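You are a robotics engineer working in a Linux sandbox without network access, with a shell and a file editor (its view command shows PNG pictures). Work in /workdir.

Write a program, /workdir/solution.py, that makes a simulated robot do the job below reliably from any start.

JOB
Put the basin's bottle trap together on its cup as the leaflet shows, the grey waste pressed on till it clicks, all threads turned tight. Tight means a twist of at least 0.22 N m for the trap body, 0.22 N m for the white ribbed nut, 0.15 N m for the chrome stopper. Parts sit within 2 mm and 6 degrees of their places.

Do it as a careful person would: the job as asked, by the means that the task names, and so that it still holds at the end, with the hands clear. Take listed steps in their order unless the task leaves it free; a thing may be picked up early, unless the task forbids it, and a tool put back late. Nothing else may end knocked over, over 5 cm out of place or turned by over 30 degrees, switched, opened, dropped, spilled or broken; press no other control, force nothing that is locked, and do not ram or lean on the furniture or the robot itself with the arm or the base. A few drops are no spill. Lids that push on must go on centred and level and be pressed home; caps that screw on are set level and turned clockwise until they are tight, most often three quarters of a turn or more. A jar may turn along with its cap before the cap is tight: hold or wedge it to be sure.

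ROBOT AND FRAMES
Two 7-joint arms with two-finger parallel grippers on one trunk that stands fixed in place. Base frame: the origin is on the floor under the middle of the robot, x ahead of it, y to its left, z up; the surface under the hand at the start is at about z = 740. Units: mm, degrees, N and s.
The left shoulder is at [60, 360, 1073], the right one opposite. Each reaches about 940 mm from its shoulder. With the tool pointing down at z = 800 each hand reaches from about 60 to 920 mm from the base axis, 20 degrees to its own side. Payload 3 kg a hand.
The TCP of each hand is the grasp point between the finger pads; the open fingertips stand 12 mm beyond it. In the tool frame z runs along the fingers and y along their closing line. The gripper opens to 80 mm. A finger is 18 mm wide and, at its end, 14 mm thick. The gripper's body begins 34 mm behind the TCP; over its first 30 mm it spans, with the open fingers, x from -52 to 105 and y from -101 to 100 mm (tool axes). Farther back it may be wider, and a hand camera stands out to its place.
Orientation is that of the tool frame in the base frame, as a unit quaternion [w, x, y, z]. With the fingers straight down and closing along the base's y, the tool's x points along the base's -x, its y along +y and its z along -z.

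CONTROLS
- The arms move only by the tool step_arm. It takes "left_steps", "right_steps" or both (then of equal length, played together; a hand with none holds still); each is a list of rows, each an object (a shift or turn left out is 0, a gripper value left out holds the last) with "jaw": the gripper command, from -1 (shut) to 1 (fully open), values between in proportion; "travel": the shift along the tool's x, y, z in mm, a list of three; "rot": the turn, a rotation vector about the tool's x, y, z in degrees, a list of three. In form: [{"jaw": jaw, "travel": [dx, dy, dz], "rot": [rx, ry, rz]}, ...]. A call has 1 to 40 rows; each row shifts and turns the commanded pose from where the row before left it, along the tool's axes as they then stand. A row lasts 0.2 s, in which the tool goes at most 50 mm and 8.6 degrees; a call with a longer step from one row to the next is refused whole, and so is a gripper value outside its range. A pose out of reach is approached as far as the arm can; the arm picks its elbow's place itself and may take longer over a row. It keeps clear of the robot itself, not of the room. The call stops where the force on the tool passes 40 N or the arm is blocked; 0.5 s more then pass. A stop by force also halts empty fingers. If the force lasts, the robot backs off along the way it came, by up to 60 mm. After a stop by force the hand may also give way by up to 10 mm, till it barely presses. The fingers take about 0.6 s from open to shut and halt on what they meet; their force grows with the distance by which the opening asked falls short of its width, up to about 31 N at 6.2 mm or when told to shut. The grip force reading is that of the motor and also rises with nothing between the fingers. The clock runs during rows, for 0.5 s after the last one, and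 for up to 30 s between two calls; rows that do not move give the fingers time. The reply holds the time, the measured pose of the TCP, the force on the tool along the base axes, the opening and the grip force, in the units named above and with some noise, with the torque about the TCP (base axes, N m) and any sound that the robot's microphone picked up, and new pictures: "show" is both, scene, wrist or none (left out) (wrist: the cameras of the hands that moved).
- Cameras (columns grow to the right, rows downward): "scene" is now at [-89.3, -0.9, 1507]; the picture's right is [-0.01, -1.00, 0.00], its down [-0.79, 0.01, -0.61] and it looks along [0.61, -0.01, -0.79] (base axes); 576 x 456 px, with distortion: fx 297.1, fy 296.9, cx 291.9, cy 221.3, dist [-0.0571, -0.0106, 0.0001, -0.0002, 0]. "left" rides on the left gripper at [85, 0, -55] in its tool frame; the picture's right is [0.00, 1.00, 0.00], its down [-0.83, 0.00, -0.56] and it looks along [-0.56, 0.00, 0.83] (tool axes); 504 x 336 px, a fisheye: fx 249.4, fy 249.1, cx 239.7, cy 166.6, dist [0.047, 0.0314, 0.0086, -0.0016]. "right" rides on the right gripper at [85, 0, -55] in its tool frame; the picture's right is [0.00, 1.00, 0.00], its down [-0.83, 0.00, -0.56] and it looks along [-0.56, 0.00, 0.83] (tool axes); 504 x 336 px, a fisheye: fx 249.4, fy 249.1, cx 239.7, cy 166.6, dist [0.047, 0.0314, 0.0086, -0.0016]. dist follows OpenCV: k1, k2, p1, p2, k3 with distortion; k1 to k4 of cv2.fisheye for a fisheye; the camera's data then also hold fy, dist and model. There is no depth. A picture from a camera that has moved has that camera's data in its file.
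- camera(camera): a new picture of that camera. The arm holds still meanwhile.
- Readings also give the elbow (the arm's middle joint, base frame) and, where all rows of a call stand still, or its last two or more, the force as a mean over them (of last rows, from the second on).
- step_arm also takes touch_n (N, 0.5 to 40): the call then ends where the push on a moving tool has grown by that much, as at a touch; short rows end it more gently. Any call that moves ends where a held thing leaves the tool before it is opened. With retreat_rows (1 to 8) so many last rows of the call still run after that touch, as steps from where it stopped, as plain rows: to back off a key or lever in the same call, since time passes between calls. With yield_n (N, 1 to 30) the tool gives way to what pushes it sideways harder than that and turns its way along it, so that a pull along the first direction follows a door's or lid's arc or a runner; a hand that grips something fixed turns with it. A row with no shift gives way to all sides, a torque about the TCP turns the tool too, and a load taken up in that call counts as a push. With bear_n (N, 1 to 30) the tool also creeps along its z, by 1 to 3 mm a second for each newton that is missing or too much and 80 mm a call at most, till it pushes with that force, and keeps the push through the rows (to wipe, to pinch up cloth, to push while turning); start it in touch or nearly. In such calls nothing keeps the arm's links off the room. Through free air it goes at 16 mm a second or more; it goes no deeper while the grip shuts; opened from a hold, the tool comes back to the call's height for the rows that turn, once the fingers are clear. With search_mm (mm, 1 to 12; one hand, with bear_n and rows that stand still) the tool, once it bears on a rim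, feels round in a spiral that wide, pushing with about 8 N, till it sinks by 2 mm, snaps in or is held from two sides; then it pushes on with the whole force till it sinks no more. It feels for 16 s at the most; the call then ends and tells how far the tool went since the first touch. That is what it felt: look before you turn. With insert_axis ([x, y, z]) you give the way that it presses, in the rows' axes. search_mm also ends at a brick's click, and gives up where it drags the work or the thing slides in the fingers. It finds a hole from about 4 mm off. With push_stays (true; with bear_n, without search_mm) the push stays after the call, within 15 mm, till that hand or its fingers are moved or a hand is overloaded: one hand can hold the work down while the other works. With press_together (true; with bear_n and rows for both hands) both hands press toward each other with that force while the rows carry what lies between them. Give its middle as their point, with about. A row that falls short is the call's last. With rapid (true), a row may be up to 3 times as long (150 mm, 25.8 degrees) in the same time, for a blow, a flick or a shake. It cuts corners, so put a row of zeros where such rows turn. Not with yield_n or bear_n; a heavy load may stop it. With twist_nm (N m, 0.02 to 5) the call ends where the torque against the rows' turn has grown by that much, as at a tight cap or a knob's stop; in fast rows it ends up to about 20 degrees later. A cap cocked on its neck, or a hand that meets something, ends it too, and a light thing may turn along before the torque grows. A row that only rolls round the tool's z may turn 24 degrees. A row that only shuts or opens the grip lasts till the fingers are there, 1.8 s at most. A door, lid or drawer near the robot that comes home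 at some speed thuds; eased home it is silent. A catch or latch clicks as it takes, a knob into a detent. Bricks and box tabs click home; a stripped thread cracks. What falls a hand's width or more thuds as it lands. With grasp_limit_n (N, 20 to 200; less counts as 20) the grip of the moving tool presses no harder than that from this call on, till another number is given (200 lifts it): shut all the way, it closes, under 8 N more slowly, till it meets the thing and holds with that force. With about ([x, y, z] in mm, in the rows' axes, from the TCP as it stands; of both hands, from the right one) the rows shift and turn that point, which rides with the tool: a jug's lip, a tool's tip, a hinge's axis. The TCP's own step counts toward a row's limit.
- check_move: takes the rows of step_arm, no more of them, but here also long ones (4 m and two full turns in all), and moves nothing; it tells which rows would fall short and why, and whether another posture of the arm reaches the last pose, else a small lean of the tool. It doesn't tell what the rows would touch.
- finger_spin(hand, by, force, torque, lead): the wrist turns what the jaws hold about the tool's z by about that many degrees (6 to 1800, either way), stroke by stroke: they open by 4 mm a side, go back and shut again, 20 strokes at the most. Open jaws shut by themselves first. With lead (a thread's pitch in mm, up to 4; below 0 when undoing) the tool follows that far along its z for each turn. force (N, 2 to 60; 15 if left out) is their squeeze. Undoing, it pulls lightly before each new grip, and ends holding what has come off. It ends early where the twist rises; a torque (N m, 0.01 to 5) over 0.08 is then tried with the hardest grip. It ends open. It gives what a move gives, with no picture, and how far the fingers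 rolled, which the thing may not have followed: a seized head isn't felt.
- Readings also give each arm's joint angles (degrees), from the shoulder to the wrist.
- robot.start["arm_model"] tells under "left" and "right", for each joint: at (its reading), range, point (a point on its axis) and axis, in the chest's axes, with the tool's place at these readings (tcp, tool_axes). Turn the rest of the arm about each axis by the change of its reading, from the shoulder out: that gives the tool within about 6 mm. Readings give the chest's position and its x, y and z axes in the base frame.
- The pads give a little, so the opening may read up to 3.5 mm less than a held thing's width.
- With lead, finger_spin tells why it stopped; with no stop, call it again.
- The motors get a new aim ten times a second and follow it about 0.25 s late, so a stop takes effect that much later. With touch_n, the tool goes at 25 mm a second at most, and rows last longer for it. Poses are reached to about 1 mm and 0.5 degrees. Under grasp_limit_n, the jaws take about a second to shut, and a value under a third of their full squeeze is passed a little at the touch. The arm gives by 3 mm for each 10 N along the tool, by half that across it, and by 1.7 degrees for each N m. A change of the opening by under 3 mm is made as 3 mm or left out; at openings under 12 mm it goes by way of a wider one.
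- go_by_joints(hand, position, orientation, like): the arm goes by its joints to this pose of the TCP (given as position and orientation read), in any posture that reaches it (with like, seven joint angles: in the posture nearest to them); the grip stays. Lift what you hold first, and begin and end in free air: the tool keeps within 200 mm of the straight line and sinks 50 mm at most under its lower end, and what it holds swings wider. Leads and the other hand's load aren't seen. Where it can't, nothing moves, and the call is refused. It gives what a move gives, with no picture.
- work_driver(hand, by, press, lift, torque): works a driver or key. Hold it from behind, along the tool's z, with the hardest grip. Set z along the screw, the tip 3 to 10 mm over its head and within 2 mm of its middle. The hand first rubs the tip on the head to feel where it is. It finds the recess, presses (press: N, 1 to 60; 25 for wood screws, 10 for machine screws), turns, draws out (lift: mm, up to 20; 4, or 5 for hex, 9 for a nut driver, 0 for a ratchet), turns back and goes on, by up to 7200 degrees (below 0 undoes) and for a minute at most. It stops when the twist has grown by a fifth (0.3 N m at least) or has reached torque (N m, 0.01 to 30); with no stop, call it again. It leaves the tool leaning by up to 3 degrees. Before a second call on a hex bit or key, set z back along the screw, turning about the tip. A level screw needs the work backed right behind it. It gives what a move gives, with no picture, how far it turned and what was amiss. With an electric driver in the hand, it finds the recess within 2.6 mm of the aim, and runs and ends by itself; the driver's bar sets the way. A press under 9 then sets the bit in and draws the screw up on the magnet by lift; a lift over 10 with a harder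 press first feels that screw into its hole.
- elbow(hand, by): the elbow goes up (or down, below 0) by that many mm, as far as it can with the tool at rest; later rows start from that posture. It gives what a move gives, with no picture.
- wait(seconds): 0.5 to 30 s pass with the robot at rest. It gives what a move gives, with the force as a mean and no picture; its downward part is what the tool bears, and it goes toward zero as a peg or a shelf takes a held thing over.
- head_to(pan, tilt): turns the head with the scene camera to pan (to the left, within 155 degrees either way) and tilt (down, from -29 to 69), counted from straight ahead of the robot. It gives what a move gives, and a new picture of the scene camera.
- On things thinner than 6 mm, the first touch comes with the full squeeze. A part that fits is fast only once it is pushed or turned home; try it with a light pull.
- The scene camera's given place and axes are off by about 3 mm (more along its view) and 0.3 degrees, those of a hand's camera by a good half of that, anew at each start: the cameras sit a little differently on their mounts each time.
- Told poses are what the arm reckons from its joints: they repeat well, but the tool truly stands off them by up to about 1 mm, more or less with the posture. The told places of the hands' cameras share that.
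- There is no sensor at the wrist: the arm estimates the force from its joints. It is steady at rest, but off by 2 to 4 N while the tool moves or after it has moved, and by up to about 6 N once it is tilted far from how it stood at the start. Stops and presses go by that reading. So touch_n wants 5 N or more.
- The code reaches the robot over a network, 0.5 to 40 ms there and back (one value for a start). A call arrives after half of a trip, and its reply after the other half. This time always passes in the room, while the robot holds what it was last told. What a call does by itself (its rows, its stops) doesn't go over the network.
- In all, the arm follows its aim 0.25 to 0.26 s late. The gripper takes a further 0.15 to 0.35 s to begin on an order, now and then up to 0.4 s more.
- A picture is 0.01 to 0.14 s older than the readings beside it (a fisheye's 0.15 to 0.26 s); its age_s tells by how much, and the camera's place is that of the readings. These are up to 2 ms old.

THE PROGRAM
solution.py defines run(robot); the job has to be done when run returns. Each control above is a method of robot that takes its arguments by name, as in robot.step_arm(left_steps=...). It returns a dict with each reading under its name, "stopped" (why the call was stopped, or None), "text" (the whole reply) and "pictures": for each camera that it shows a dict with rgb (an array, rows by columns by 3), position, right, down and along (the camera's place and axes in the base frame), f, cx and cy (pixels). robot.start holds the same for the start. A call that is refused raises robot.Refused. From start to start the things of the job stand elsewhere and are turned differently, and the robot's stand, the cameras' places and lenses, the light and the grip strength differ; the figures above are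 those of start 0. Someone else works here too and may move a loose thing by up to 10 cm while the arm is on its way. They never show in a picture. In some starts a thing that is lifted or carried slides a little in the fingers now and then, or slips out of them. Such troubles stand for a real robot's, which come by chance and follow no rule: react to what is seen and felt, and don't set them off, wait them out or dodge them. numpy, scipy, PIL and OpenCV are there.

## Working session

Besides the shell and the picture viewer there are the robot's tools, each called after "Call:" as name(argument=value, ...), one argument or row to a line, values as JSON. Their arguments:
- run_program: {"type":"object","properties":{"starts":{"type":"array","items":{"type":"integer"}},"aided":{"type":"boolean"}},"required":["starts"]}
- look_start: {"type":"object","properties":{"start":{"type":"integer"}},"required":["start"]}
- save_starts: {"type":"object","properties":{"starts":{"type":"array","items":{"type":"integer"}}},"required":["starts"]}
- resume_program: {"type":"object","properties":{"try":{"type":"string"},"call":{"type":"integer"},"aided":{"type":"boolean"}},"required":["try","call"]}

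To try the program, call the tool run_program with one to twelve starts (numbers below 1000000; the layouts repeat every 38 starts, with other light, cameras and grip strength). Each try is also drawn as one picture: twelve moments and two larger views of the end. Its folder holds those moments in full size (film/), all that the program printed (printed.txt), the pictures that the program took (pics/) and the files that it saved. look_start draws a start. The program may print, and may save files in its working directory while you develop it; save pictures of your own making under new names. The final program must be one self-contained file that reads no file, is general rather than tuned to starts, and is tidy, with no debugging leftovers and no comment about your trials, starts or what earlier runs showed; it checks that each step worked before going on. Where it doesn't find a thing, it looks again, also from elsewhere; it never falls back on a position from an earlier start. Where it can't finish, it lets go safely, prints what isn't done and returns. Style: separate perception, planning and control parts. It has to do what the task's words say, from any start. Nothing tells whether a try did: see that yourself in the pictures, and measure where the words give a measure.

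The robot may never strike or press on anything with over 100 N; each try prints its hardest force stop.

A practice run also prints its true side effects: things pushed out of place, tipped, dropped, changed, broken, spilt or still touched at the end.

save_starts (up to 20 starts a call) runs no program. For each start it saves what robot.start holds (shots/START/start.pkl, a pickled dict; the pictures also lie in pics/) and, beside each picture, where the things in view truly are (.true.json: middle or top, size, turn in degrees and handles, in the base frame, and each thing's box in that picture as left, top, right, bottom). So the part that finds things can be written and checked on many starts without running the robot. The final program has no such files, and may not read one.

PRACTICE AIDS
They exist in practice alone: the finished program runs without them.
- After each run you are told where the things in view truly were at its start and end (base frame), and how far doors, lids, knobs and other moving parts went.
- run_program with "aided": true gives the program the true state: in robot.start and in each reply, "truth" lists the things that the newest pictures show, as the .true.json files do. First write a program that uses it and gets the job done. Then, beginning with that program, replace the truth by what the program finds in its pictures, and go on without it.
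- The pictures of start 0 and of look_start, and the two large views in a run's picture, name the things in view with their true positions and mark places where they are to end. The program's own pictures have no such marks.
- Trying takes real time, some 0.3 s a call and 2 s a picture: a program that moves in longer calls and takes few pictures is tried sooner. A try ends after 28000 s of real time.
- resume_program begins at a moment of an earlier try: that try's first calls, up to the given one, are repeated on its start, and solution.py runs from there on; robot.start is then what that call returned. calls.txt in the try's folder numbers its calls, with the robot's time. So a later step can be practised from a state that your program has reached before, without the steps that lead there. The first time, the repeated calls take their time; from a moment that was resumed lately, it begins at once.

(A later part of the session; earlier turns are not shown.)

```bash
cd /workdir && cat src/b_perception.py src/b_tracking.py
```

```text
# ======================================================================
# Perception
# ======================================================================

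CAMERA_MOUNT = shift(85, 0, -55) @ turn(Y, -34.25) @ turn(Z, 90)


class View:
    """A picture, and the camera that took it."""

    def __init__(self, picture, tool=None, mount=None, gap=None):
        self.rgb = picture['rgb']
        self.size = np.array(self.rgb.shape[1::-1])
        self.focal = np.array([picture['f'], picture['fy']])
        self.centre = np.array([picture['cx'], picture['cy']]) - 0.5
        self.lens = np.array(picture['dist'])
        self.fisheye = picture['model'] == 'fisheye'
        self.camera = shift(*picture['position'])
        self.camera[:3, :3] = Rotation.from_matrix(
            np.array([picture['right'], picture['down'], picture['along']]).T).as_matrix()
        self.fingers = np.zeros((0, 4))
        if tool is not None:
            self.tool = moved(self.camera @ inverse(shift(*-mount[:3, 3]) @ mount), tool[:3, 3] - self.camera[:3, 3])
            self.camera = self.tool @ mount
            self.fingers = finger_balls(gap)
        self.eye = self.camera[:3, 3]
        self.smooth = cv2.GaussianBlur(self.rgb.astype(np.float32), (0, 0), 0.7)
        self.tone = np.log(self.smooth + 4)

    def project(self, points):
        local = (points - self.camera[:3, 3]) @ self.camera[:3, :3]
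        aside = np.hypot(local[..., 0], local[..., 1]) + 1e-9
        angle = np.arctan2(aside, local[..., 2])
        if self.fisheye:
            radius = angle * np.polyval([*self.lens[3::-1], 1], np.minimum(angle, 1.3) ** 2)
        else:
            slope = np.tan(np.minimum(angle, 1.0))
            radius = slope * np.polyval([*self.lens[1::-1], 1], slope ** 2)
        return local[..., :2] * (radius / aside)[..., None] * self.focal + self.centre

    def shows(self, pixels):
        return ((pixels > 1) & (pixels < self.size - 2)).all(-1)

    def fingers_hide(self, points):
        if not len(self.fingers):
            return np.zeros(len(points), bool)
        sight, middles = points - self.eye, carry(self.tool, self.fingers[:, :3]) - self.eye
        length = norm(sight)[:, None]
        along = sight @ middles.T / length
        nearest = np.minimum(along, length)
        return ((middles ** 2).sum(1) - nearest * (2 * along - nearest) < (self.fingers[:, 3] + 2.2) ** 2).any(1)


def sample(image, pixels):
    """The image's values at fractional pixel places (an array of at least two axes, then u and v)."""
    flat = pixels.reshape(-1, pixels.shape[-2], 2).astype(np.float32)
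    values = cv2.remap(image, flat, None, cv2.INTER_LINEAR, borderMode=cv2.BORDER_REPLICATE)
    return values.reshape(pixels.shape[:-1] + image.shape[2:])


def plan_grid(frame, half, cell):
    """Points of a level grid round the frame's origin; rows run along its x."""
    rows, columns = (np.arange(-reach, reach + cell / 2, cell) for reach in half)
    local = np.stack(np.broadcast_arrays(rows[:, None], columns, 0.0), -1)
    return carry(frame, local)


def surfaces(views, points):
    """The share of the views in which each point looks like wood, dark board or paper."""
    votes = np.zeros((4,) + points.shape[:-1], np.float32)
    for view in views:
        pixels = view.project(points)
        tone = sample(view.tone, pixels)
        shown = view.shows(pixels)
        warmth = tone[..., 0] - tone[..., 2]
        wood = shown & (warmth > 0.45)
        if wood.any():
            wood = shown & (warmth > np.median(warmth[wood]) - 0.25)
            pale = tone.mean(-1) > np.median(tone[wood].mean(-1)) + 0.3
            votes += [wood, shown & ~wood & ~pale, shown & ~wood & pale, shown]
    return votes[:3] / np.maximum(votes[3], 1)


def best_placing(views, frame, half, cell, turns, pattern):
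    """Where near the frame a pattern fits the surfaces best.

    The pattern holds a weight for wood, board and paper in each of its cells.
    """
    best = (-np.inf, None)
    for degrees in turns:
        turned = frame @ turn(Z, degrees)
        points = plan_grid(turned, np.add(half, (np.array(pattern.shape[1:]) - 1) / 2 * cell), cell)
        score = sum(cv2.matchTemplate(seen, weights, cv2.TM_CCORR)
                    for seen, weights in zip(surfaces(views, points), pattern.astype(np.float32)))
        place = np.array(np.unravel_index(score.argmax(), score.shape)) * cell - half
        best = max(best, (score.max(), turned @ shift(*place)), key=lambda found: found[0])
    return best[1]


def find_board(views, guess=None):
    """The pose of the parts board's top: anywhere ahead, or else close to a guess."""
    cell = 5.0 if guess is None else 2.0
    past = (abs(plan_grid(np.eye(4), BOARD_HALF + 30, cell)[..., :2]) - BOARD_HALF).max(-1)
    inside = np.clip(-past / cell, -1, 1) * np.where(past > -30, 1, 0.2)
    pattern = np.stack([-inside, np.maximum(inside, -0.3), 0 * inside])
    if guess is None:
        return best_placing(views, shift(620, 0, BOARD_Z), (250, 400), cell, np.arange(-30, 31, 1.5), pattern)
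    return best_placing(views, guess, (16, 16), cell, np.arange(-2, 2.1, 0.25), pattern)


def find_leaflet(views, board):
    """The pose of the leaflet's stand, from the edge on which its sheet meets the table."""
    back, side, _ = np.moveaxis(plan_grid(np.eye(4), (40, LEAFLET_HALF + 40), 5.0), -1, 0)
    sheet = np.where((back > 0) & (abs(side) < LEAFLET_HALF + 2), 1.0, -1.0)
    pattern = np.stack([-sheet, np.maximum(sheet, 0) / 2, sheet])
    behind = board @ shift(BOARD_HALF[0] + 140, 0, TABLE_Z - BOARD_Z)
    return best_placing(views, behind, (150, 250), 5.0, np.arange(-40, 41, 2), pattern)


def find_wall(views, board):
    """How far to the right of the board's middle the table ends; a wall may stand there."""
    points = plan_grid(board @ shift(z=TABLE_Z - BOARD_Z), (BOARD_HALF[0] + 100, 900), 5.0)
    wood = cv2.morphologyEx(surfaces(views, points)[0], cv2.MORPH_OPEN, np.ones((3, 9)))
    ends = [900 - 5.0 * np.argmax(row > 0.5) for row in wood if (row[:100] > 0.5).any()]
    return float(np.median(ends)) - 20 if ends else BOARD_HALF[1] + 150


class Pads:
    """The outline of the open fingers' dark pads, in the tool frame."""

    SIDES = np.array([[(8.65, 43.3, 9.25), (8.65, 47, 9.3)], [(9.05, 49.2, 6.2), (9.25, 49.2, -3.6)],
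                      [(5.9, 47.55, -6.75), (-3.8, 47.85, -6.45)], [(-7.2, 47.3, -6.7), (-7.2, 42.6, -6.6)]])
    middle = np.zeros(3)

    def outline(self, _):
        starts, ends = np.vstack([self.SIDES, self.SIDES[:, ::-1] * [1, -1, 1]]).swapaxes(0, 1)
        return np.linspace(starts, ends, 8, axis=1).reshape(-1, 3), np.repeat((ends - starts) / 4, 8, 0)


class Trace:
    """The edges of a shape as they should lie in a view."""

    def __init__(self, shape, pose, view, blockers=()):
        points, ways = shape.outline((view.eye - pose[:3, 3]) @ pose[:3, :3])
        points, ways = carry(pose, points), ways @ pose[:3, :3].T
        pixels = view.project(points)
        along = (view.project(points + ways / 20) - pixels) * 20
        self.whole_length = norm(along).sum()
        keep = view.shows(pixels) & ~view.fingers_hide(points)
        for thing in blockers:
            local = carry(inverse(thing.pose), np.vstack([points, view.eye]))
            keep &= ~thing.shape.hides(local[:-1], local[-1], skin=-1.0)
        self.view, self.points, self.pixels = view, points[keep], pixels[keep]
        self.lengths = norm(along[keep])
        self.normals = along[keep] @ [[0, 1], [-1, 0]] / (self.lengths[:, None] + 1e-9)

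    def edges_across(self, reach):
        """Offsets along the normals (px), and how clear an edge each point has at each of them."""
        offsets = np.arange(-reach - 1, reach + 1.1, 0.5)
        across = self.pixels[:, None] + offsets[:, None] * self.normals[:, None]
        aside = self.normals[:, None] @ [[0, 1], [-1, 0]]
        profile = sum(sample(self.view.smooth, across + step * aside) for step in (-1, 0, 1)) / 3
        slope = norm(profile[:, 2:] - profile[:, :-2])
        before, here, after = slope[:, :-2], slope[:, 1:-1], slope[:, 2:]
        contrast = here / (profile[:, 2:-2].mean(-1) + 25)
        return (offsets[2:-2] + (before - after) / np.minimum(before - 2 * here + after, -1e-6) / 4,
                np.where((here >= before) & (here > after), clearness(contrast), 0))

    def nearest_edges(self, reach):
        """For each point: how far along its normal the likeliest edge lies (px), and how clear it is."""
        offsets, clear = self.edges_across(reach)
        best = np.arange(len(clear)), (clear * np.exp(-np.linspace(-1, 1, clear.shape[1]) ** 2)).argmax(1)
        return offsets[best] * (clear[best] > 0), clear[best]

    def slopes(self, middle, axes):
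        """How far each point goes along its normal (px) for a mm along and a degree about each axis."""
        motions = np.concatenate([np.broadcast_to(axes.T[:, None], (3,) + self.points.shape),
                                  np.radians(np.cross(axes.T[:, None], self.points - middle))])
        return ((self.view.project(self.points + motions / 10) - self.pixels) * self.normals).sum(-1) * 10


def clearness(contrast):
    """0 to 1: how surely a change of colour (per px, as a share of the brightness) is an edge."""
    return contrast ** 2 / (contrast ** 2 + 0.07 ** 2)


def traces(shape, pose, views, blockers):
    return [trace for trace in (Trace(shape, pose, view, blockers) for view in views) if len(trace.points) > 5]


def nudged(shape, pose, step, axes):
    return moved(spun(pose, axes @ step[3:], 1, Thing(shape, pose).middle), axes @ step[:3])


def leap(shape, pose, views, slack, blockers=(), axes=np.eye(3), reach=10):
    """Of many poses within the slack, about the one whose outline lies on the most edges."""
    shown = traces(shape, pose, views, blockers)
    if not shown:
        return pose
    slopes = np.hstack([trace.slopes(Thing(shape, pose).middle, axes) for trace in shown]).astype(np.float32)
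    clear = np.vstack([trace.edges_across(reach)[1] * trace.lengths[:, None] for trace in shown]).astype(np.float32)
    chance = np.random.default_rng(0)
    leaders = np.zeros((1, 6))
    for spread, blur in ((0.8, 3.0), (0.35, 2.3), (0.15, 1.8)):
        tries = np.vstack([leaders, chance.choice(leaders, 800) + chance.normal(0, spread, (800, 6)) * slack])
        columns = (tries.astype(np.float32) @ slopes + reach) * 2
        rows = np.broadcast_to(np.arange(len(clear), dtype=np.float32), columns.shape)
        score = cv2.remap(cv2.GaussianBlur(clear, (0, 1), blur), columns, rows, cv2.INTER_LINEAR).sum(1)
        score *= 1 - 0.03 * ((tries / np.maximum(slack, 1e-3)) ** 2).sum(1)
        leaders = tries[np.argsort(-score)[:12]]
    return nudged(shape, pose, leaders[0], axes)


def refine(shape, pose, views, slack, blockers=(), axes=np.eye(3), reaches=(2.5, 2, 1.5, 1.5)):
    """Fits the pose to the nearest edges in the views.

    `slack` tells how far the first pose may be off: mm along and degrees about each of the `axes`.
    """
    change = np.zeros(6)
    stiffness = np.diag(1 / np.maximum(slack, 1e-3) ** 2)
    for reach in reaches:
        matrix, vector = stiffness.copy(), -stiffness @ change
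        for trace in traces(shape, pose, views, blockers):
            offsets, clear = trace.nearest_edges(reach)
            slopes = trace.slopes(Thing(shape, pose).middle, axes)
            weights = clear * trace.lengths / 8 / (1 + (2 * offsets / reach) ** 2)
            matrix += slopes * weights @ slopes.T
            vector += slopes * weights @ offsets
        step = np.linalg.solve(matrix, vector)
        change += step
        pose = nudged(shape, pose, step, axes)
    return pose


def fit(shape, pose, views, slack, blockers=(), axes=np.eye(3)):
    """The pose near the given one at which the shape matches the views best."""
    return refine(shape, leap(shape, pose, views, np.array(slack), blockers, axes), views, slack, blockers, axes)


def find_mount(picture):
    """Where a hand's camera truly sits on the tool, from how it sees the open fingers."""
    view = View(picture)
    view.camera = CAMERA_MOUNT
    trace = Trace(Pads(), np.eye(4), view)
    grid = np.stack(np.meshgrid(*[np.arange(-7, 7.1, 0.5)] * 2, np.arange(-4, 4.1, 2)), -1).reshape(-1, 3)
    offsets = grid @ CAMERA_MOUNT[:3, :3].T
    pixels = view.project(trace.points + offsets[:, None])
    darker = sample(view.tone, pixels - 1.5 * trace.normals) - sample(view.tone, pixels + 1.5 * trace.normals)
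    rough = shift(*offsets[np.clip(darker.mean(-1), -0.5, 0.5).sum(1).argmax()])
    return inverse(refine(Pads(), rough, [view], (9, 9, 9, 0, 0, 0), reaches=(2, 2, 1.5, 1.5))) @ CAMERA_MOUNT


def find_load(view, name, load):
    """The part between the fingers, with its pose in the tool frame; `load` is how it was last known.

    One view tells turns and depth only roughly, so small changes in them are not believed.
    """
    def fitted(slack):
        return inverse(view.tool) @ fit(load.shape, view.tool @ load.pose, [view], slack, axes=view.tool[:3, :3])

    loose = fitted((3, 1.5, 3, 5, 5, 0) if PARTS[name].aside else (4, 0.3, 4, 0.5, 6, 4 * (name == 'body')))
    if axis_angle(loose, load.pose) > 4 or abs(loose - load.pose)[2, 3] > 2.5:
        return Thing(load.shape, loose)
    return Thing(load.shape, fitted((2, bool(PARTS[name].aside), 0, 0, 0, 4 * (name == 'body'))))


def find_top(views, trap, blockers=(), slack=4):
    """(fitness, pose) of the standing trap, from how its round top shows in the views."""
    crown = trap.shape.crown()
    pose = fit(crown, trap.pose, views, (slack, slack, 0, 0, 0, 0), blockers)
    return fitness(crown, pose, views, blockers), pose


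def find_trap(views, trap, radius):
    """(fitness, pose) of the standing trap, anywhere within the radius and turned any way."""
    trunk = trap.shape.crown(trap.shape.height)
    poses = [leap(trunk, moved(trap.pose, offset), views, np.array([6, 6, 0, 0, 0, 0]))
             for offset in plan_grid(np.eye(4), (radius, radius), 14).reshape(-1, 3) if norm(offset) <= radius + 7]
    pose = fit(trunk, max(poses, key=lambda pose: fitness(trunk, pose, views)), views, (3, 3, 0, 0, 0, 0))
    turned = max((pose @ turn(Z, heading) for heading in steps(120)), key=lambda pose: fitness(trap.shape, pose, views))
    return fitness(trunk, pose, views), turned


def find_on_trap(views, trap, name):
    """(fitness, pose in the trap's frame) of a part that has been put on it, anywhere on its way home."""
    part, shape, blockers = PARTS[name], SHAPES[name], [trap]
    heights = np.linspace(part.seat, part.lands + 3, 2 + int((part.lands - part.seat) / 4))
    poses = [fit(shape, trap.pose @ shift(z=height), views, (1, 1, 3, 3, 3, 0), blockers) for height in heights]
    score, pose = max(((fitness(shape, pose, views, blockers), pose) for pose in poses), key=lambda found: found[0])
    return score, inverse(trap.pose) @ pose
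```

```bash
cd /workdir && cat src/c_planning.py src/c_plans.py
```

```text
# ======================================================================
# Planning
# ======================================================================

@dataclass
class Plan:
    cost: float
    tool: np.ndarray          # the pose that the tool is to take
    joints: np.ndarray        # the posture in which the arm arrives there, or at a stand-off before it


class Kinematics:
    """Forward and inverse kinematics of one arm, for many postures at once."""

    def __init__(self, model, chest):
        self.zero = np.array(model['at'])
        self.low, self.high = np.array(model['range']).T
        self.points = carry(chest, np.array(model['point']))
        axes = np.array(model['axis']) @ chest[:3, :3].T
        self.axes = axes / norm(axes)[:, None]
        self.cross = np.array([np.cross(np.eye(3), axis) for axis in self.axes])
        tool = shift(*model['tcp'])
        tool[:3, :3] = Rotation.from_matrix(np.array(model['tool_axes']).T).as_matrix()
        self.tool = chest @ tool

    def forward(self, joints):
        """Tool poses, and a point on and the direction of each joint's axis."""
        angles = np.radians(joints - self.zero)[:, :, None, None]
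        turns = np.eye(3) + np.sin(angles) * self.cross + (1 - np.cos(angles)) * (self.cross @ self.cross)
        link = np.tile(np.eye(4), (len(joints), 1, 1))
        points, axes = np.empty((2, len(joints), 7, 3))
        for j in range(7):
            points[:, j] = link[:, :3, :3] @ self.points[j] + link[:, :3, 3]
            axes[:, j] = link[:, :3, :3] @ self.axes[j]
            link[:, :3, :3] = link[:, :3, :3] @ turns[:, j]
            link[:, :3, 3] = points[:, j] - link[:, :3, :3] @ self.points[j]
        return link @ self.tool, points, axes

    def solve(self, targets, joints, rounds=40):
        """Postures near `joints` for the target poses, and which of them get there."""
        joints = np.array(np.broadcast_to(joints, (len(targets), 7)), float)
        middle, half = (self.low + self.high) / 2, (self.high - self.low) / 2
        for left in range(rounds, -1, -1):
            tools, points, axes = self.forward(joints)
            twist = Rotation.from_matrix(targets[:, :3, :3] @ tools[:, :3, :3].transpose(0, 2, 1))
            error = np.c_[(targets[:, :3, 3] - tools[:, :3, 3]) / 300, twist.as_rotvec()][..., None]
            if not left:
                break
            columns = np.concatenate([np.cross(axes, tools[:, None, :3, 3] - points) / 300, axes], 2)
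            jacobian = columns.transpose(0, 2, 1)
            ease = -np.radians(joints) * [0, 0, 0.25, 0, 0.05, 0, 0] - 0.5 * ((joints - middle) / half) ** 7
            ease = ease[..., None] * (left > 8)
            step = (ease + columns @ np.linalg.solve(jacobian @ columns + 2e-3 * np.eye(6),
                                                     error - jacobian @ ease))[..., 0]
            step *= np.minimum(1, 0.4 / (abs(step).max(1, keepdims=True) + 1e-9))
            joints = np.clip(joints + np.degrees(step), self.low + 5, self.high - 5)
        return joints, norm(error[..., 0]) < 2e-3

    def strain(self, joints):
        """How awkward postures are: near limits, stretched out or with the elbow swung aside."""
        room = np.minimum(joints - self.low, self.high - joints)
        return ((np.maximum(25 - room, 0) ** 2).sum(-1) / 200 + (joints[..., 2] / 60) ** 2
                + (np.maximum(45 - joints[..., 3], 0) / 15) ** 2
                + (np.maximum(20 - joints[..., 5], 0) / 10) ** 2)

    def postures(self, targets):
        """The easiest posture for each target pose and its strain (infinite out of reach)."""
        seeds = np.array([[0, 15, 0, 110, 0, 55, roll] for roll in (-160, -45, 70)], float)
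        joints, reached = self.solve(np.repeat(targets, len(seeds), 0), np.tile(seeds, (len(targets), 1)))
        strain = np.where(reached, self.strain(joints), np.inf).reshape(len(targets), -1)
        best = np.arange(len(targets)) * len(seeds) + strain.argmin(1)
        return joints[best], strain.min(1)

    def arm_balls(self, joints):
        """Middles and radii of balls that cover the forearm and the wrist."""
        _, points, axes = self.forward(joints)
        elbow, wrist = points[:, 3], points[:, 5]
        middles = [wrist + share * (elbow - wrist) for share in (0, 0.25, 0.5, 0.75, 1)]
        middles += [wrist + 65 * side * axes[:, 5] for side in (-1, 1)]
        return np.stack(middles, 1), np.array([65, 70, 70, 70, 75, 55, 55], float)


def room_of(distance, poses, balls):
    """The least free space round the balls at each pose, by a distance function."""
    return (distance(carry(poses, balls[:, :3])) - balls[:, 3]).min(-1)


def arm_room(world, kinematics, joints):
    middles, radii = kinematics.arm_balls(joints)
    return (world.distance(middles) - radii).min(-1)


def plan_look(world, hand, target, distance, elevations=(75, 60), headings=steps(12), unlike=None):
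    """A Plan for a free view of the target, or None.

    `unlike` is a camera position that the new one should lie well to the side of.
    """
    cameras = np.array([shift(*target) @ turn(Z, heading) @ turn(Y, 90 + elevation) @ turn(Z, 90)
                        @ shift(z=-distance) for elevation in elevations for heading in headings])
    tools = cameras @ turn(X, -6) @ inverse(hand.mount)
    sight = target + (cameras[:, None, :3, 3] - target) * np.linspace(75 / distance, 1, 8)[:, None]
    cost = np.maximum(35 - world.things_distance(sight).min(1), 0) / 5
    if unlike is not None:
        cost += np.maximum(0.75 - norm(cameras[:, :3, 3] - unlike) / distance, 0) * 12
    cost[room_of(world.distance, tools, hand.balls()) < 25] = np.inf
    joints, strain = hand.kinematics.postures(tools)
    cost += strain + norm(joints - hand.joints) / 150
    cost[arm_room(world, hand.kinematics, joints) < 25] = np.inf
    best = cost.argmin()
    return Plan(cost[best], tools[best], joints[best]) if np.isfinite(cost[best]) else None


def plan_rest(world, hand):
    """Tool pose and posture for an idle hand: up, back, and as far aside as the wall allows."""
    spots = np.array([[380, aside if hand.side == 'left' else -aside, 1150.0] for aside in range(520, 200, -20)])
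    goal = shift(*spots[np.argmax(world.wall_distance(spots) > 150)]) @ TOOL_DOWN
    return goal, hand.kinematics.postures(goal[None])[0][0]


def plan_route(world, hand, goal, goal_joints):
    """How to get to a pose: (where to rise to, pose and posture to swing to), or None.

    The last bit, from the end of the swing to the goal, is a straight line.
    """
    kinematics, balls = hand.kinematics, hand.balls()
    ends = np.array([hand.pose, goal])
    end_room = room_of(world.distance, ends, balls) - 2
    heights = np.array([0, 50, 110, 180, 260])
    raised = [kinematics.solve(moved(np.tile(end, (len(heights), 1, 1)), heights[:, None] * Z), joints)[0]
              for end, joints in zip(ends, (hand.joints, goal_joints))]
    raised[0][0], raised[1][0] = hand.joints, goal_joints
    tools = [kinematics.forward(joints)[0] for joints in raised]
    tools[0][0], tools[1][0] = ends
    for up, down in sorted(itertools.product(range(len(heights)), repeat=2), key=sum):
        swing = np.linspace(raised[0][up], raised[1][down], 40)
        legs = np.vstack([np.linspace(hand.joints, raised[0][up], 8), np.linspace(raised[1][down], goal_joints, 8)])
        path = kinematics.forward(swing)[0]
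        from_ends = norm(path[:, None, :3, 3] - ends[:, :3, 3])
        wanted = np.clip((end_room + from_ends / 6).min(1), 8, 25)
        if ((room_of(world.distance, path, balls) > wanted).all()
                and arm_room(world, kinematics, swing).min() > 15
                and room_of(world.distance, kinematics.forward(legs)[0], balls).min() > min(end_room.min() - 4, 6)):
            return tools[0][up] if up else None, tools[1][down], raised[1][down]
    return None


FINGER_COUNT = len(finger_balls(0))
MOST_LEAN = 52                # of the tool, when it picks a part up or sets it down
STAND_OFF = 55                # how far back along the tool a hand waits before it grips
HOLDER_STAND_OFF = 130
REGRIP_COST = 25


def lean_of(tools):
    return 180 - tilt_of(tools)


def awkwardness(tools):
    """The cost of gripping with the tool leaning, or with one finger lower than the other."""
    return (lean_of(tools) / 25) ** 2 + (tools[..., 2, 1] / 0.12) ** 2


def crowding(world, tools, balls, but=()):
    """The cost of having things close to the hand at each pose; infinite where it would hit one."""
    room = room_of(lambda points: world.things_distance(points, but), tools, balls)
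    return np.where(room < 4, np.inf, (np.maximum(22 - room, 0) / 7) ** 2)


def clears_floor(distance, tools, balls):
    return ((room_of(distance, tools, balls[:FINGER_COUNT]) > 0.3)
            & (room_of(distance, tools, balls[FINGER_COUNT:]) > 5))


def cheapest(world, hand, tools, costs, stand_offs):
    """The Plan for the best of some tool poses that the arm can take, or None."""
    kinematics, ranked = hand.kinematics, np.argsort(costs)[:np.isfinite(costs).sum()]
    for first in range(0, min(len(ranked), 800), 100):
        batch = ranked[first:first + 100]
        joints, strain = kinematics.postures(tools[batch])
        waiting, reached = kinematics.solve(stand_offs[batch], joints)
        room = np.minimum(arm_room(world, kinematics, joints), arm_room(world, kinematics, waiting))
        total = np.where(reached & (room > 10), costs[batch] + strain + kinematics.strain(waiting), np.inf)
        best = total.argmin()
        if np.isfinite(total[best]):
            return Plan(total[best], tools[batch[best]], waiting[best])
    return None


def straight_grip(name):
    """The tool in a part's frame when it holds the part from above."""
    return shift(0, PARTS[name].aside, PARTS[name].grip) @ TOOL_DOWN


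def restings(name, grips):
    """For each grip: the best pose in which to set the part on a floor at height 0, and what that costs."""
    shape, balls = SHAPES[name], hand_balls(PARTS[name].opening)
    poses, costs = np.zeros(grips.shape), np.full(len(grips), np.inf)
    for tilt, roll in itertools.product(REST_TILTS[name], (-90, 90) if name == 'body' else steps(36)):
        pose = turn(Y, tilt) @ turn(Z, roll) @ shift(*-shape.middle)
        pose = moved(pose, -carry(pose, shape.hull)[:, 2].min() * Z)
        tools = pose @ grips
        cost = tilt / 3 + awkwardness(tools)
        better = (cost < costs) & (lean_of(tools) < MOST_LEAN + 8)
        better[better] = clears_floor(lambda points: points[..., 2], tools[better], balls)
        poses[better], costs[better] = pose, cost[better]
    return poses, costs


@functools.cache
def grip_choices(name):
    """The ways to grip a part, and what each costs in further handling.

    A straight grip is best. Any other serves to set the part down more upright or more freely.
    """
    part = PARTS[name]
    slanted = [shift(y=part.aside) @ turn(Y, slant) @ shift(z=part.grip - part.pivot) @ TOOL_DOWN
               for slant in np.arange(-180, 180, 7.5)]
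    grips = np.array([handle @ turn(Z, heading) @ grip for handle in (shift(z=part.pivot), *part.spare_handles)
                      for heading in steps(36) for grip in slanted])
    grips = grips[np.min([room_of(SHAPES[name].distance, grips @ shift(z=-back), hand_balls(part.opening))
                          for back in (0, 15, 35)], 0) > 0.5]
    poses, costs = restings(name, grips)
    useful = np.isfinite(costs) & (lean_of(poses @ grips) < MOST_LEAN)
    return grips[useful], (costs + REGRIP_COST * (lean_of(grips) > 1))[useful]


def plan_pick(world, hand, name):
    """The Plan for gripping a part where it lies, or None."""
    balls = hand_balls(PARTS[name].opening)
    grips, costs = grip_choices(name)
    tools = world.things[name].pose @ grips
    costs = costs + awkwardness(tools)
    if name == 'body':
        costs += 2 * (1 + grips[:, 0, 0])     # its outlet is best kept out of the camera's view
    fair = (lean_of(tools) < MOST_LEAN) & (abs(tools[:, 2, 1]) < 0.45)
    fair[fair] = clears_floor(world.floor_distance, tools[fair], balls)
    tools, costs = tools[fair], costs[fair]
    for back in (0, 15, 35, STAND_OFF):
        costs += crowding(world, tools @ shift(z=-back), balls, but=[name]) / 4
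        costs += crowding(world, moved(tools, back * Z), balls, but=[name]) / 4
    return cheapest(world, hand, tools, costs, tools @ shift(z=-STAND_OFF))


def board_spots(world, margin):
    return plan_grid(world.board, BOARD_HALF - margin, 20).reshape(-1, 3)


def elbow_room(world, spots):
    """How far spots on the board are from everything that stands up from it."""
    distances = [world.things_distance(spots + height * Z) for height in (5, 30, 80)]
    return np.min(distances + [rails.distance(spots) for rails in world.rails], 0)


def overshadowing(traps, height, parts):
    """The cost of having a trap of that height close to the wrist when a part is picked up."""
    wrists = parts - 0.25 * height * X
    return (np.maximum(70 + 0.55 * height - norm((wrists - traps)[..., :2]), 0) / 25) ** 2


def plan_work_spots(world, hands):
    """Spots on the board with their costs for building the trap: in easy reach of both hands, with room round them."""
    spots = board_spots(world, 50)
    spots = spots[abs(spots[:, 1]) < 200]
    costs = (np.maximum(100 - elbow_room(world, spots), 0) / 15) ** 2 + (spots[:, 1] / 120) ** 2
    height = 0
    for name, part in PARTS.items():
        if name in world.things:
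            costs += overshadowing(spots, height, world.things[name].middle)
        height = max(height, part.seat + SHAPES[name].height)
    for hand in hands:
        costs += hand.kinematics.postures(np.array([shift(*spot + 270 * Z) @ TOOL_DOWN for spot in spots]))[1]
    return spots, costs


def plan_spare_spots(world, hand):
    """Spots on the board with their costs for setting the held part down."""
    reach = hand.load.shape.reach
    spots = board_spots(world, 15 + reach * 0.8)
    room = elbow_room(world, spots) - reach
    costs = (np.maximum(60 - room, 0) / 25) ** 2 + norm(spots - hand.pose[:3, 3]) / 200
    if 'cup' in world.things:
        costs += overshadowing(world.things['cup'].middle, world.things['cup'].shape.height, spots)
    return spots, np.where(room > 0, costs, np.inf)


def plan_set_down(world, hand, name, spots, spot_costs, pickers=()):
    """The Plan for resting the held part on one of the spots, or None.

    If there are `pickers`, one of those hands is to get a good grip on it there.
    """
    grip, balls = inverse(hand.load.pose), hand_balls(PARTS[name].opening)
    (resting,), (cost,) = restings(name, grip[None])
    order = np.argsort(spot_costs)[:70]
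    poses = np.array([shift(*spots[i]) @ turn(Z, heading) @ resting for i in order for heading in steps(18)])
    tools = poses @ grip
    costs = cost + np.repeat(spot_costs[order], 18) + crowding(world, tools, hand.balls())
    costs += 6 * poses[:, 0, 2]               # a lying part is best gripped with its top toward the robot
    for away in (tools, tools @ shift(z=-STAND_OFF), moved(tools, STAND_OFF * Z)):
        costs += crowding(world, away, balls) / 2
    plans = []
    while len(plans) < 4 and (plan := cheapest(world, hand, tools, costs, moved(tools, STAND_OFF * Z))):
        if not pickers:
            return plan
        there = Thing(hand.load.shape, plan.tool @ hand.load.pose)
        picks = [plan_pick(world.but_with(name, there), picker, name) for picker in pickers]
        plan.cost += min([pick.cost for pick in picks if pick], default=200)
        plans.append(plan)
        costs[norm(poses[:, :3, 3] - there.pose[:3, 3]) < 45] = np.inf
    return min(plans, key=lambda plan: plan.cost, default=None)


WOUND_UP, RUN_OUT = 90, -180    # the last joint's angles at the ends of a stroke
STROKE = WOUND_UP - RUN_OUT
TIGHTENING_TURN = 45
# Heights over the cup's foot at which the trap can be held against the twist on each thread.
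HOLDS = {'body': (18, 25), 'nut': (18, 25, 50, 65, 85), 'stopper': (18, 25, 50, 65, 85, 127, 167)}


def plan_over(world, hand, height, grip, roll=-20):
    """The Plan for a grip on something that high on the trap, with the last joint near `roll`; or None."""
    tools = np.array([world.things['cup'].pose @ shift(z=height) @ turn(Z, heading) @ grip for heading in steps(24)])
    joints, costs = hand.kinematics.postures(tools)
    costs += abs(joints[:, 6] - roll) / 60 + crowding(world, tools, hand.balls(), but=['cup'])
    best = costs.argmin()
    return Plan(costs[best], tools[best], joints[best]) if np.isfinite(costs[best]) else None


def side_grips(shape, name):
    """Grips from the side by which the trap can be held while that part is tightened, and their costs."""
    grips = np.array([turn(Z, heading) @ shift(z=height) @ turn(Y, 90 + pitch) @ turn(Z, roll) @ shift(z=-3)
                      for heading in steps(24) for height in HOLDS[name] for pitch in (0, 7, 14, 21)
                      for roll in (0, 180)])
    room = np.min([room_of(shape.distance, grips @ shift(z=-back), hand_balls(gap))
                   for back, gap in ((0, 68), (0, 80), (25, 80), (50, 80))], 0).reshape(24, -1)
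    swing = range(-1, 5 if name == 'body' else 2)     # in steps of heading: the outlet turns with the body
    room = np.min([np.roll(room, -step, 0) for step in swing], 0).ravel()
    return grips[room > 3], np.maximum(6 - room[room > 3], 0)


def plan_hold(world, hand, holder, name):
    """How the holder keeps the trap still while the hand, now over it, tightens a part; or None.

    It gives the hand's roll from where it is, how far it must lift the trap for the holder to fit,
    and the holder's Plan.
    """
    trap, balls = world.things['cup'], hand_balls(80)
    grips, grip_costs = side_grips(trap.shape, name)
    rolls = hand.joints[6] - np.arange(WOUND_UP, RUN_OUT + TIGHTENING_TURN, -15)
    top = placed(hand.pose, carry(trap.pose, (PARTS[name].seat + PARTS[name].grip) * Z[None])[0])
    tops = np.array([top @ turn(Z, roll) for roll in rolls])
    swept = hand_balls(PARTS[name].opening)
    swept = np.vstack([np.c_[carry(turn(Z, degrees), swept[:, :3]), swept[:, 3]]
                       for degrees in np.linspace(0, TIGHTENING_TURN, 4)])
    for lift in (0, 45, 70, 100, 130):
        tools = moved(trap.pose, lift * Z) @ grips
        costs = grip_costs + sum(crowding(world, tools @ shift(z=-back), balls, but=['cup'])
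                                 for back in np.linspace(0, HOLDER_STAND_OFF, 5)) / 3
        costs[room_of(world.floor_distance, tools, balls) < 10] = np.inf
        costs[tools[:, 1, 2] * (1 if holder.side == 'right' else -1) < 0.1] = np.inf
        while (plan := cheapest(world, holder, tools, costs, tools @ shift(z=-HOLDER_STAND_OFF))) and plan.cost < 12:
            middles = carry(plan.tool, balls[:, :3]) - lift * Z
            room = room_of(lambda points: (norm(points[..., None, :] - middles) - balls[:, 3]).min(-1), tops, swept)
            if room.max() > 14:
                return rolls[room.argmax()], lift, plan
            costs[(tools == plan.tool).all((1, 2))] = np.inf
    return None
```

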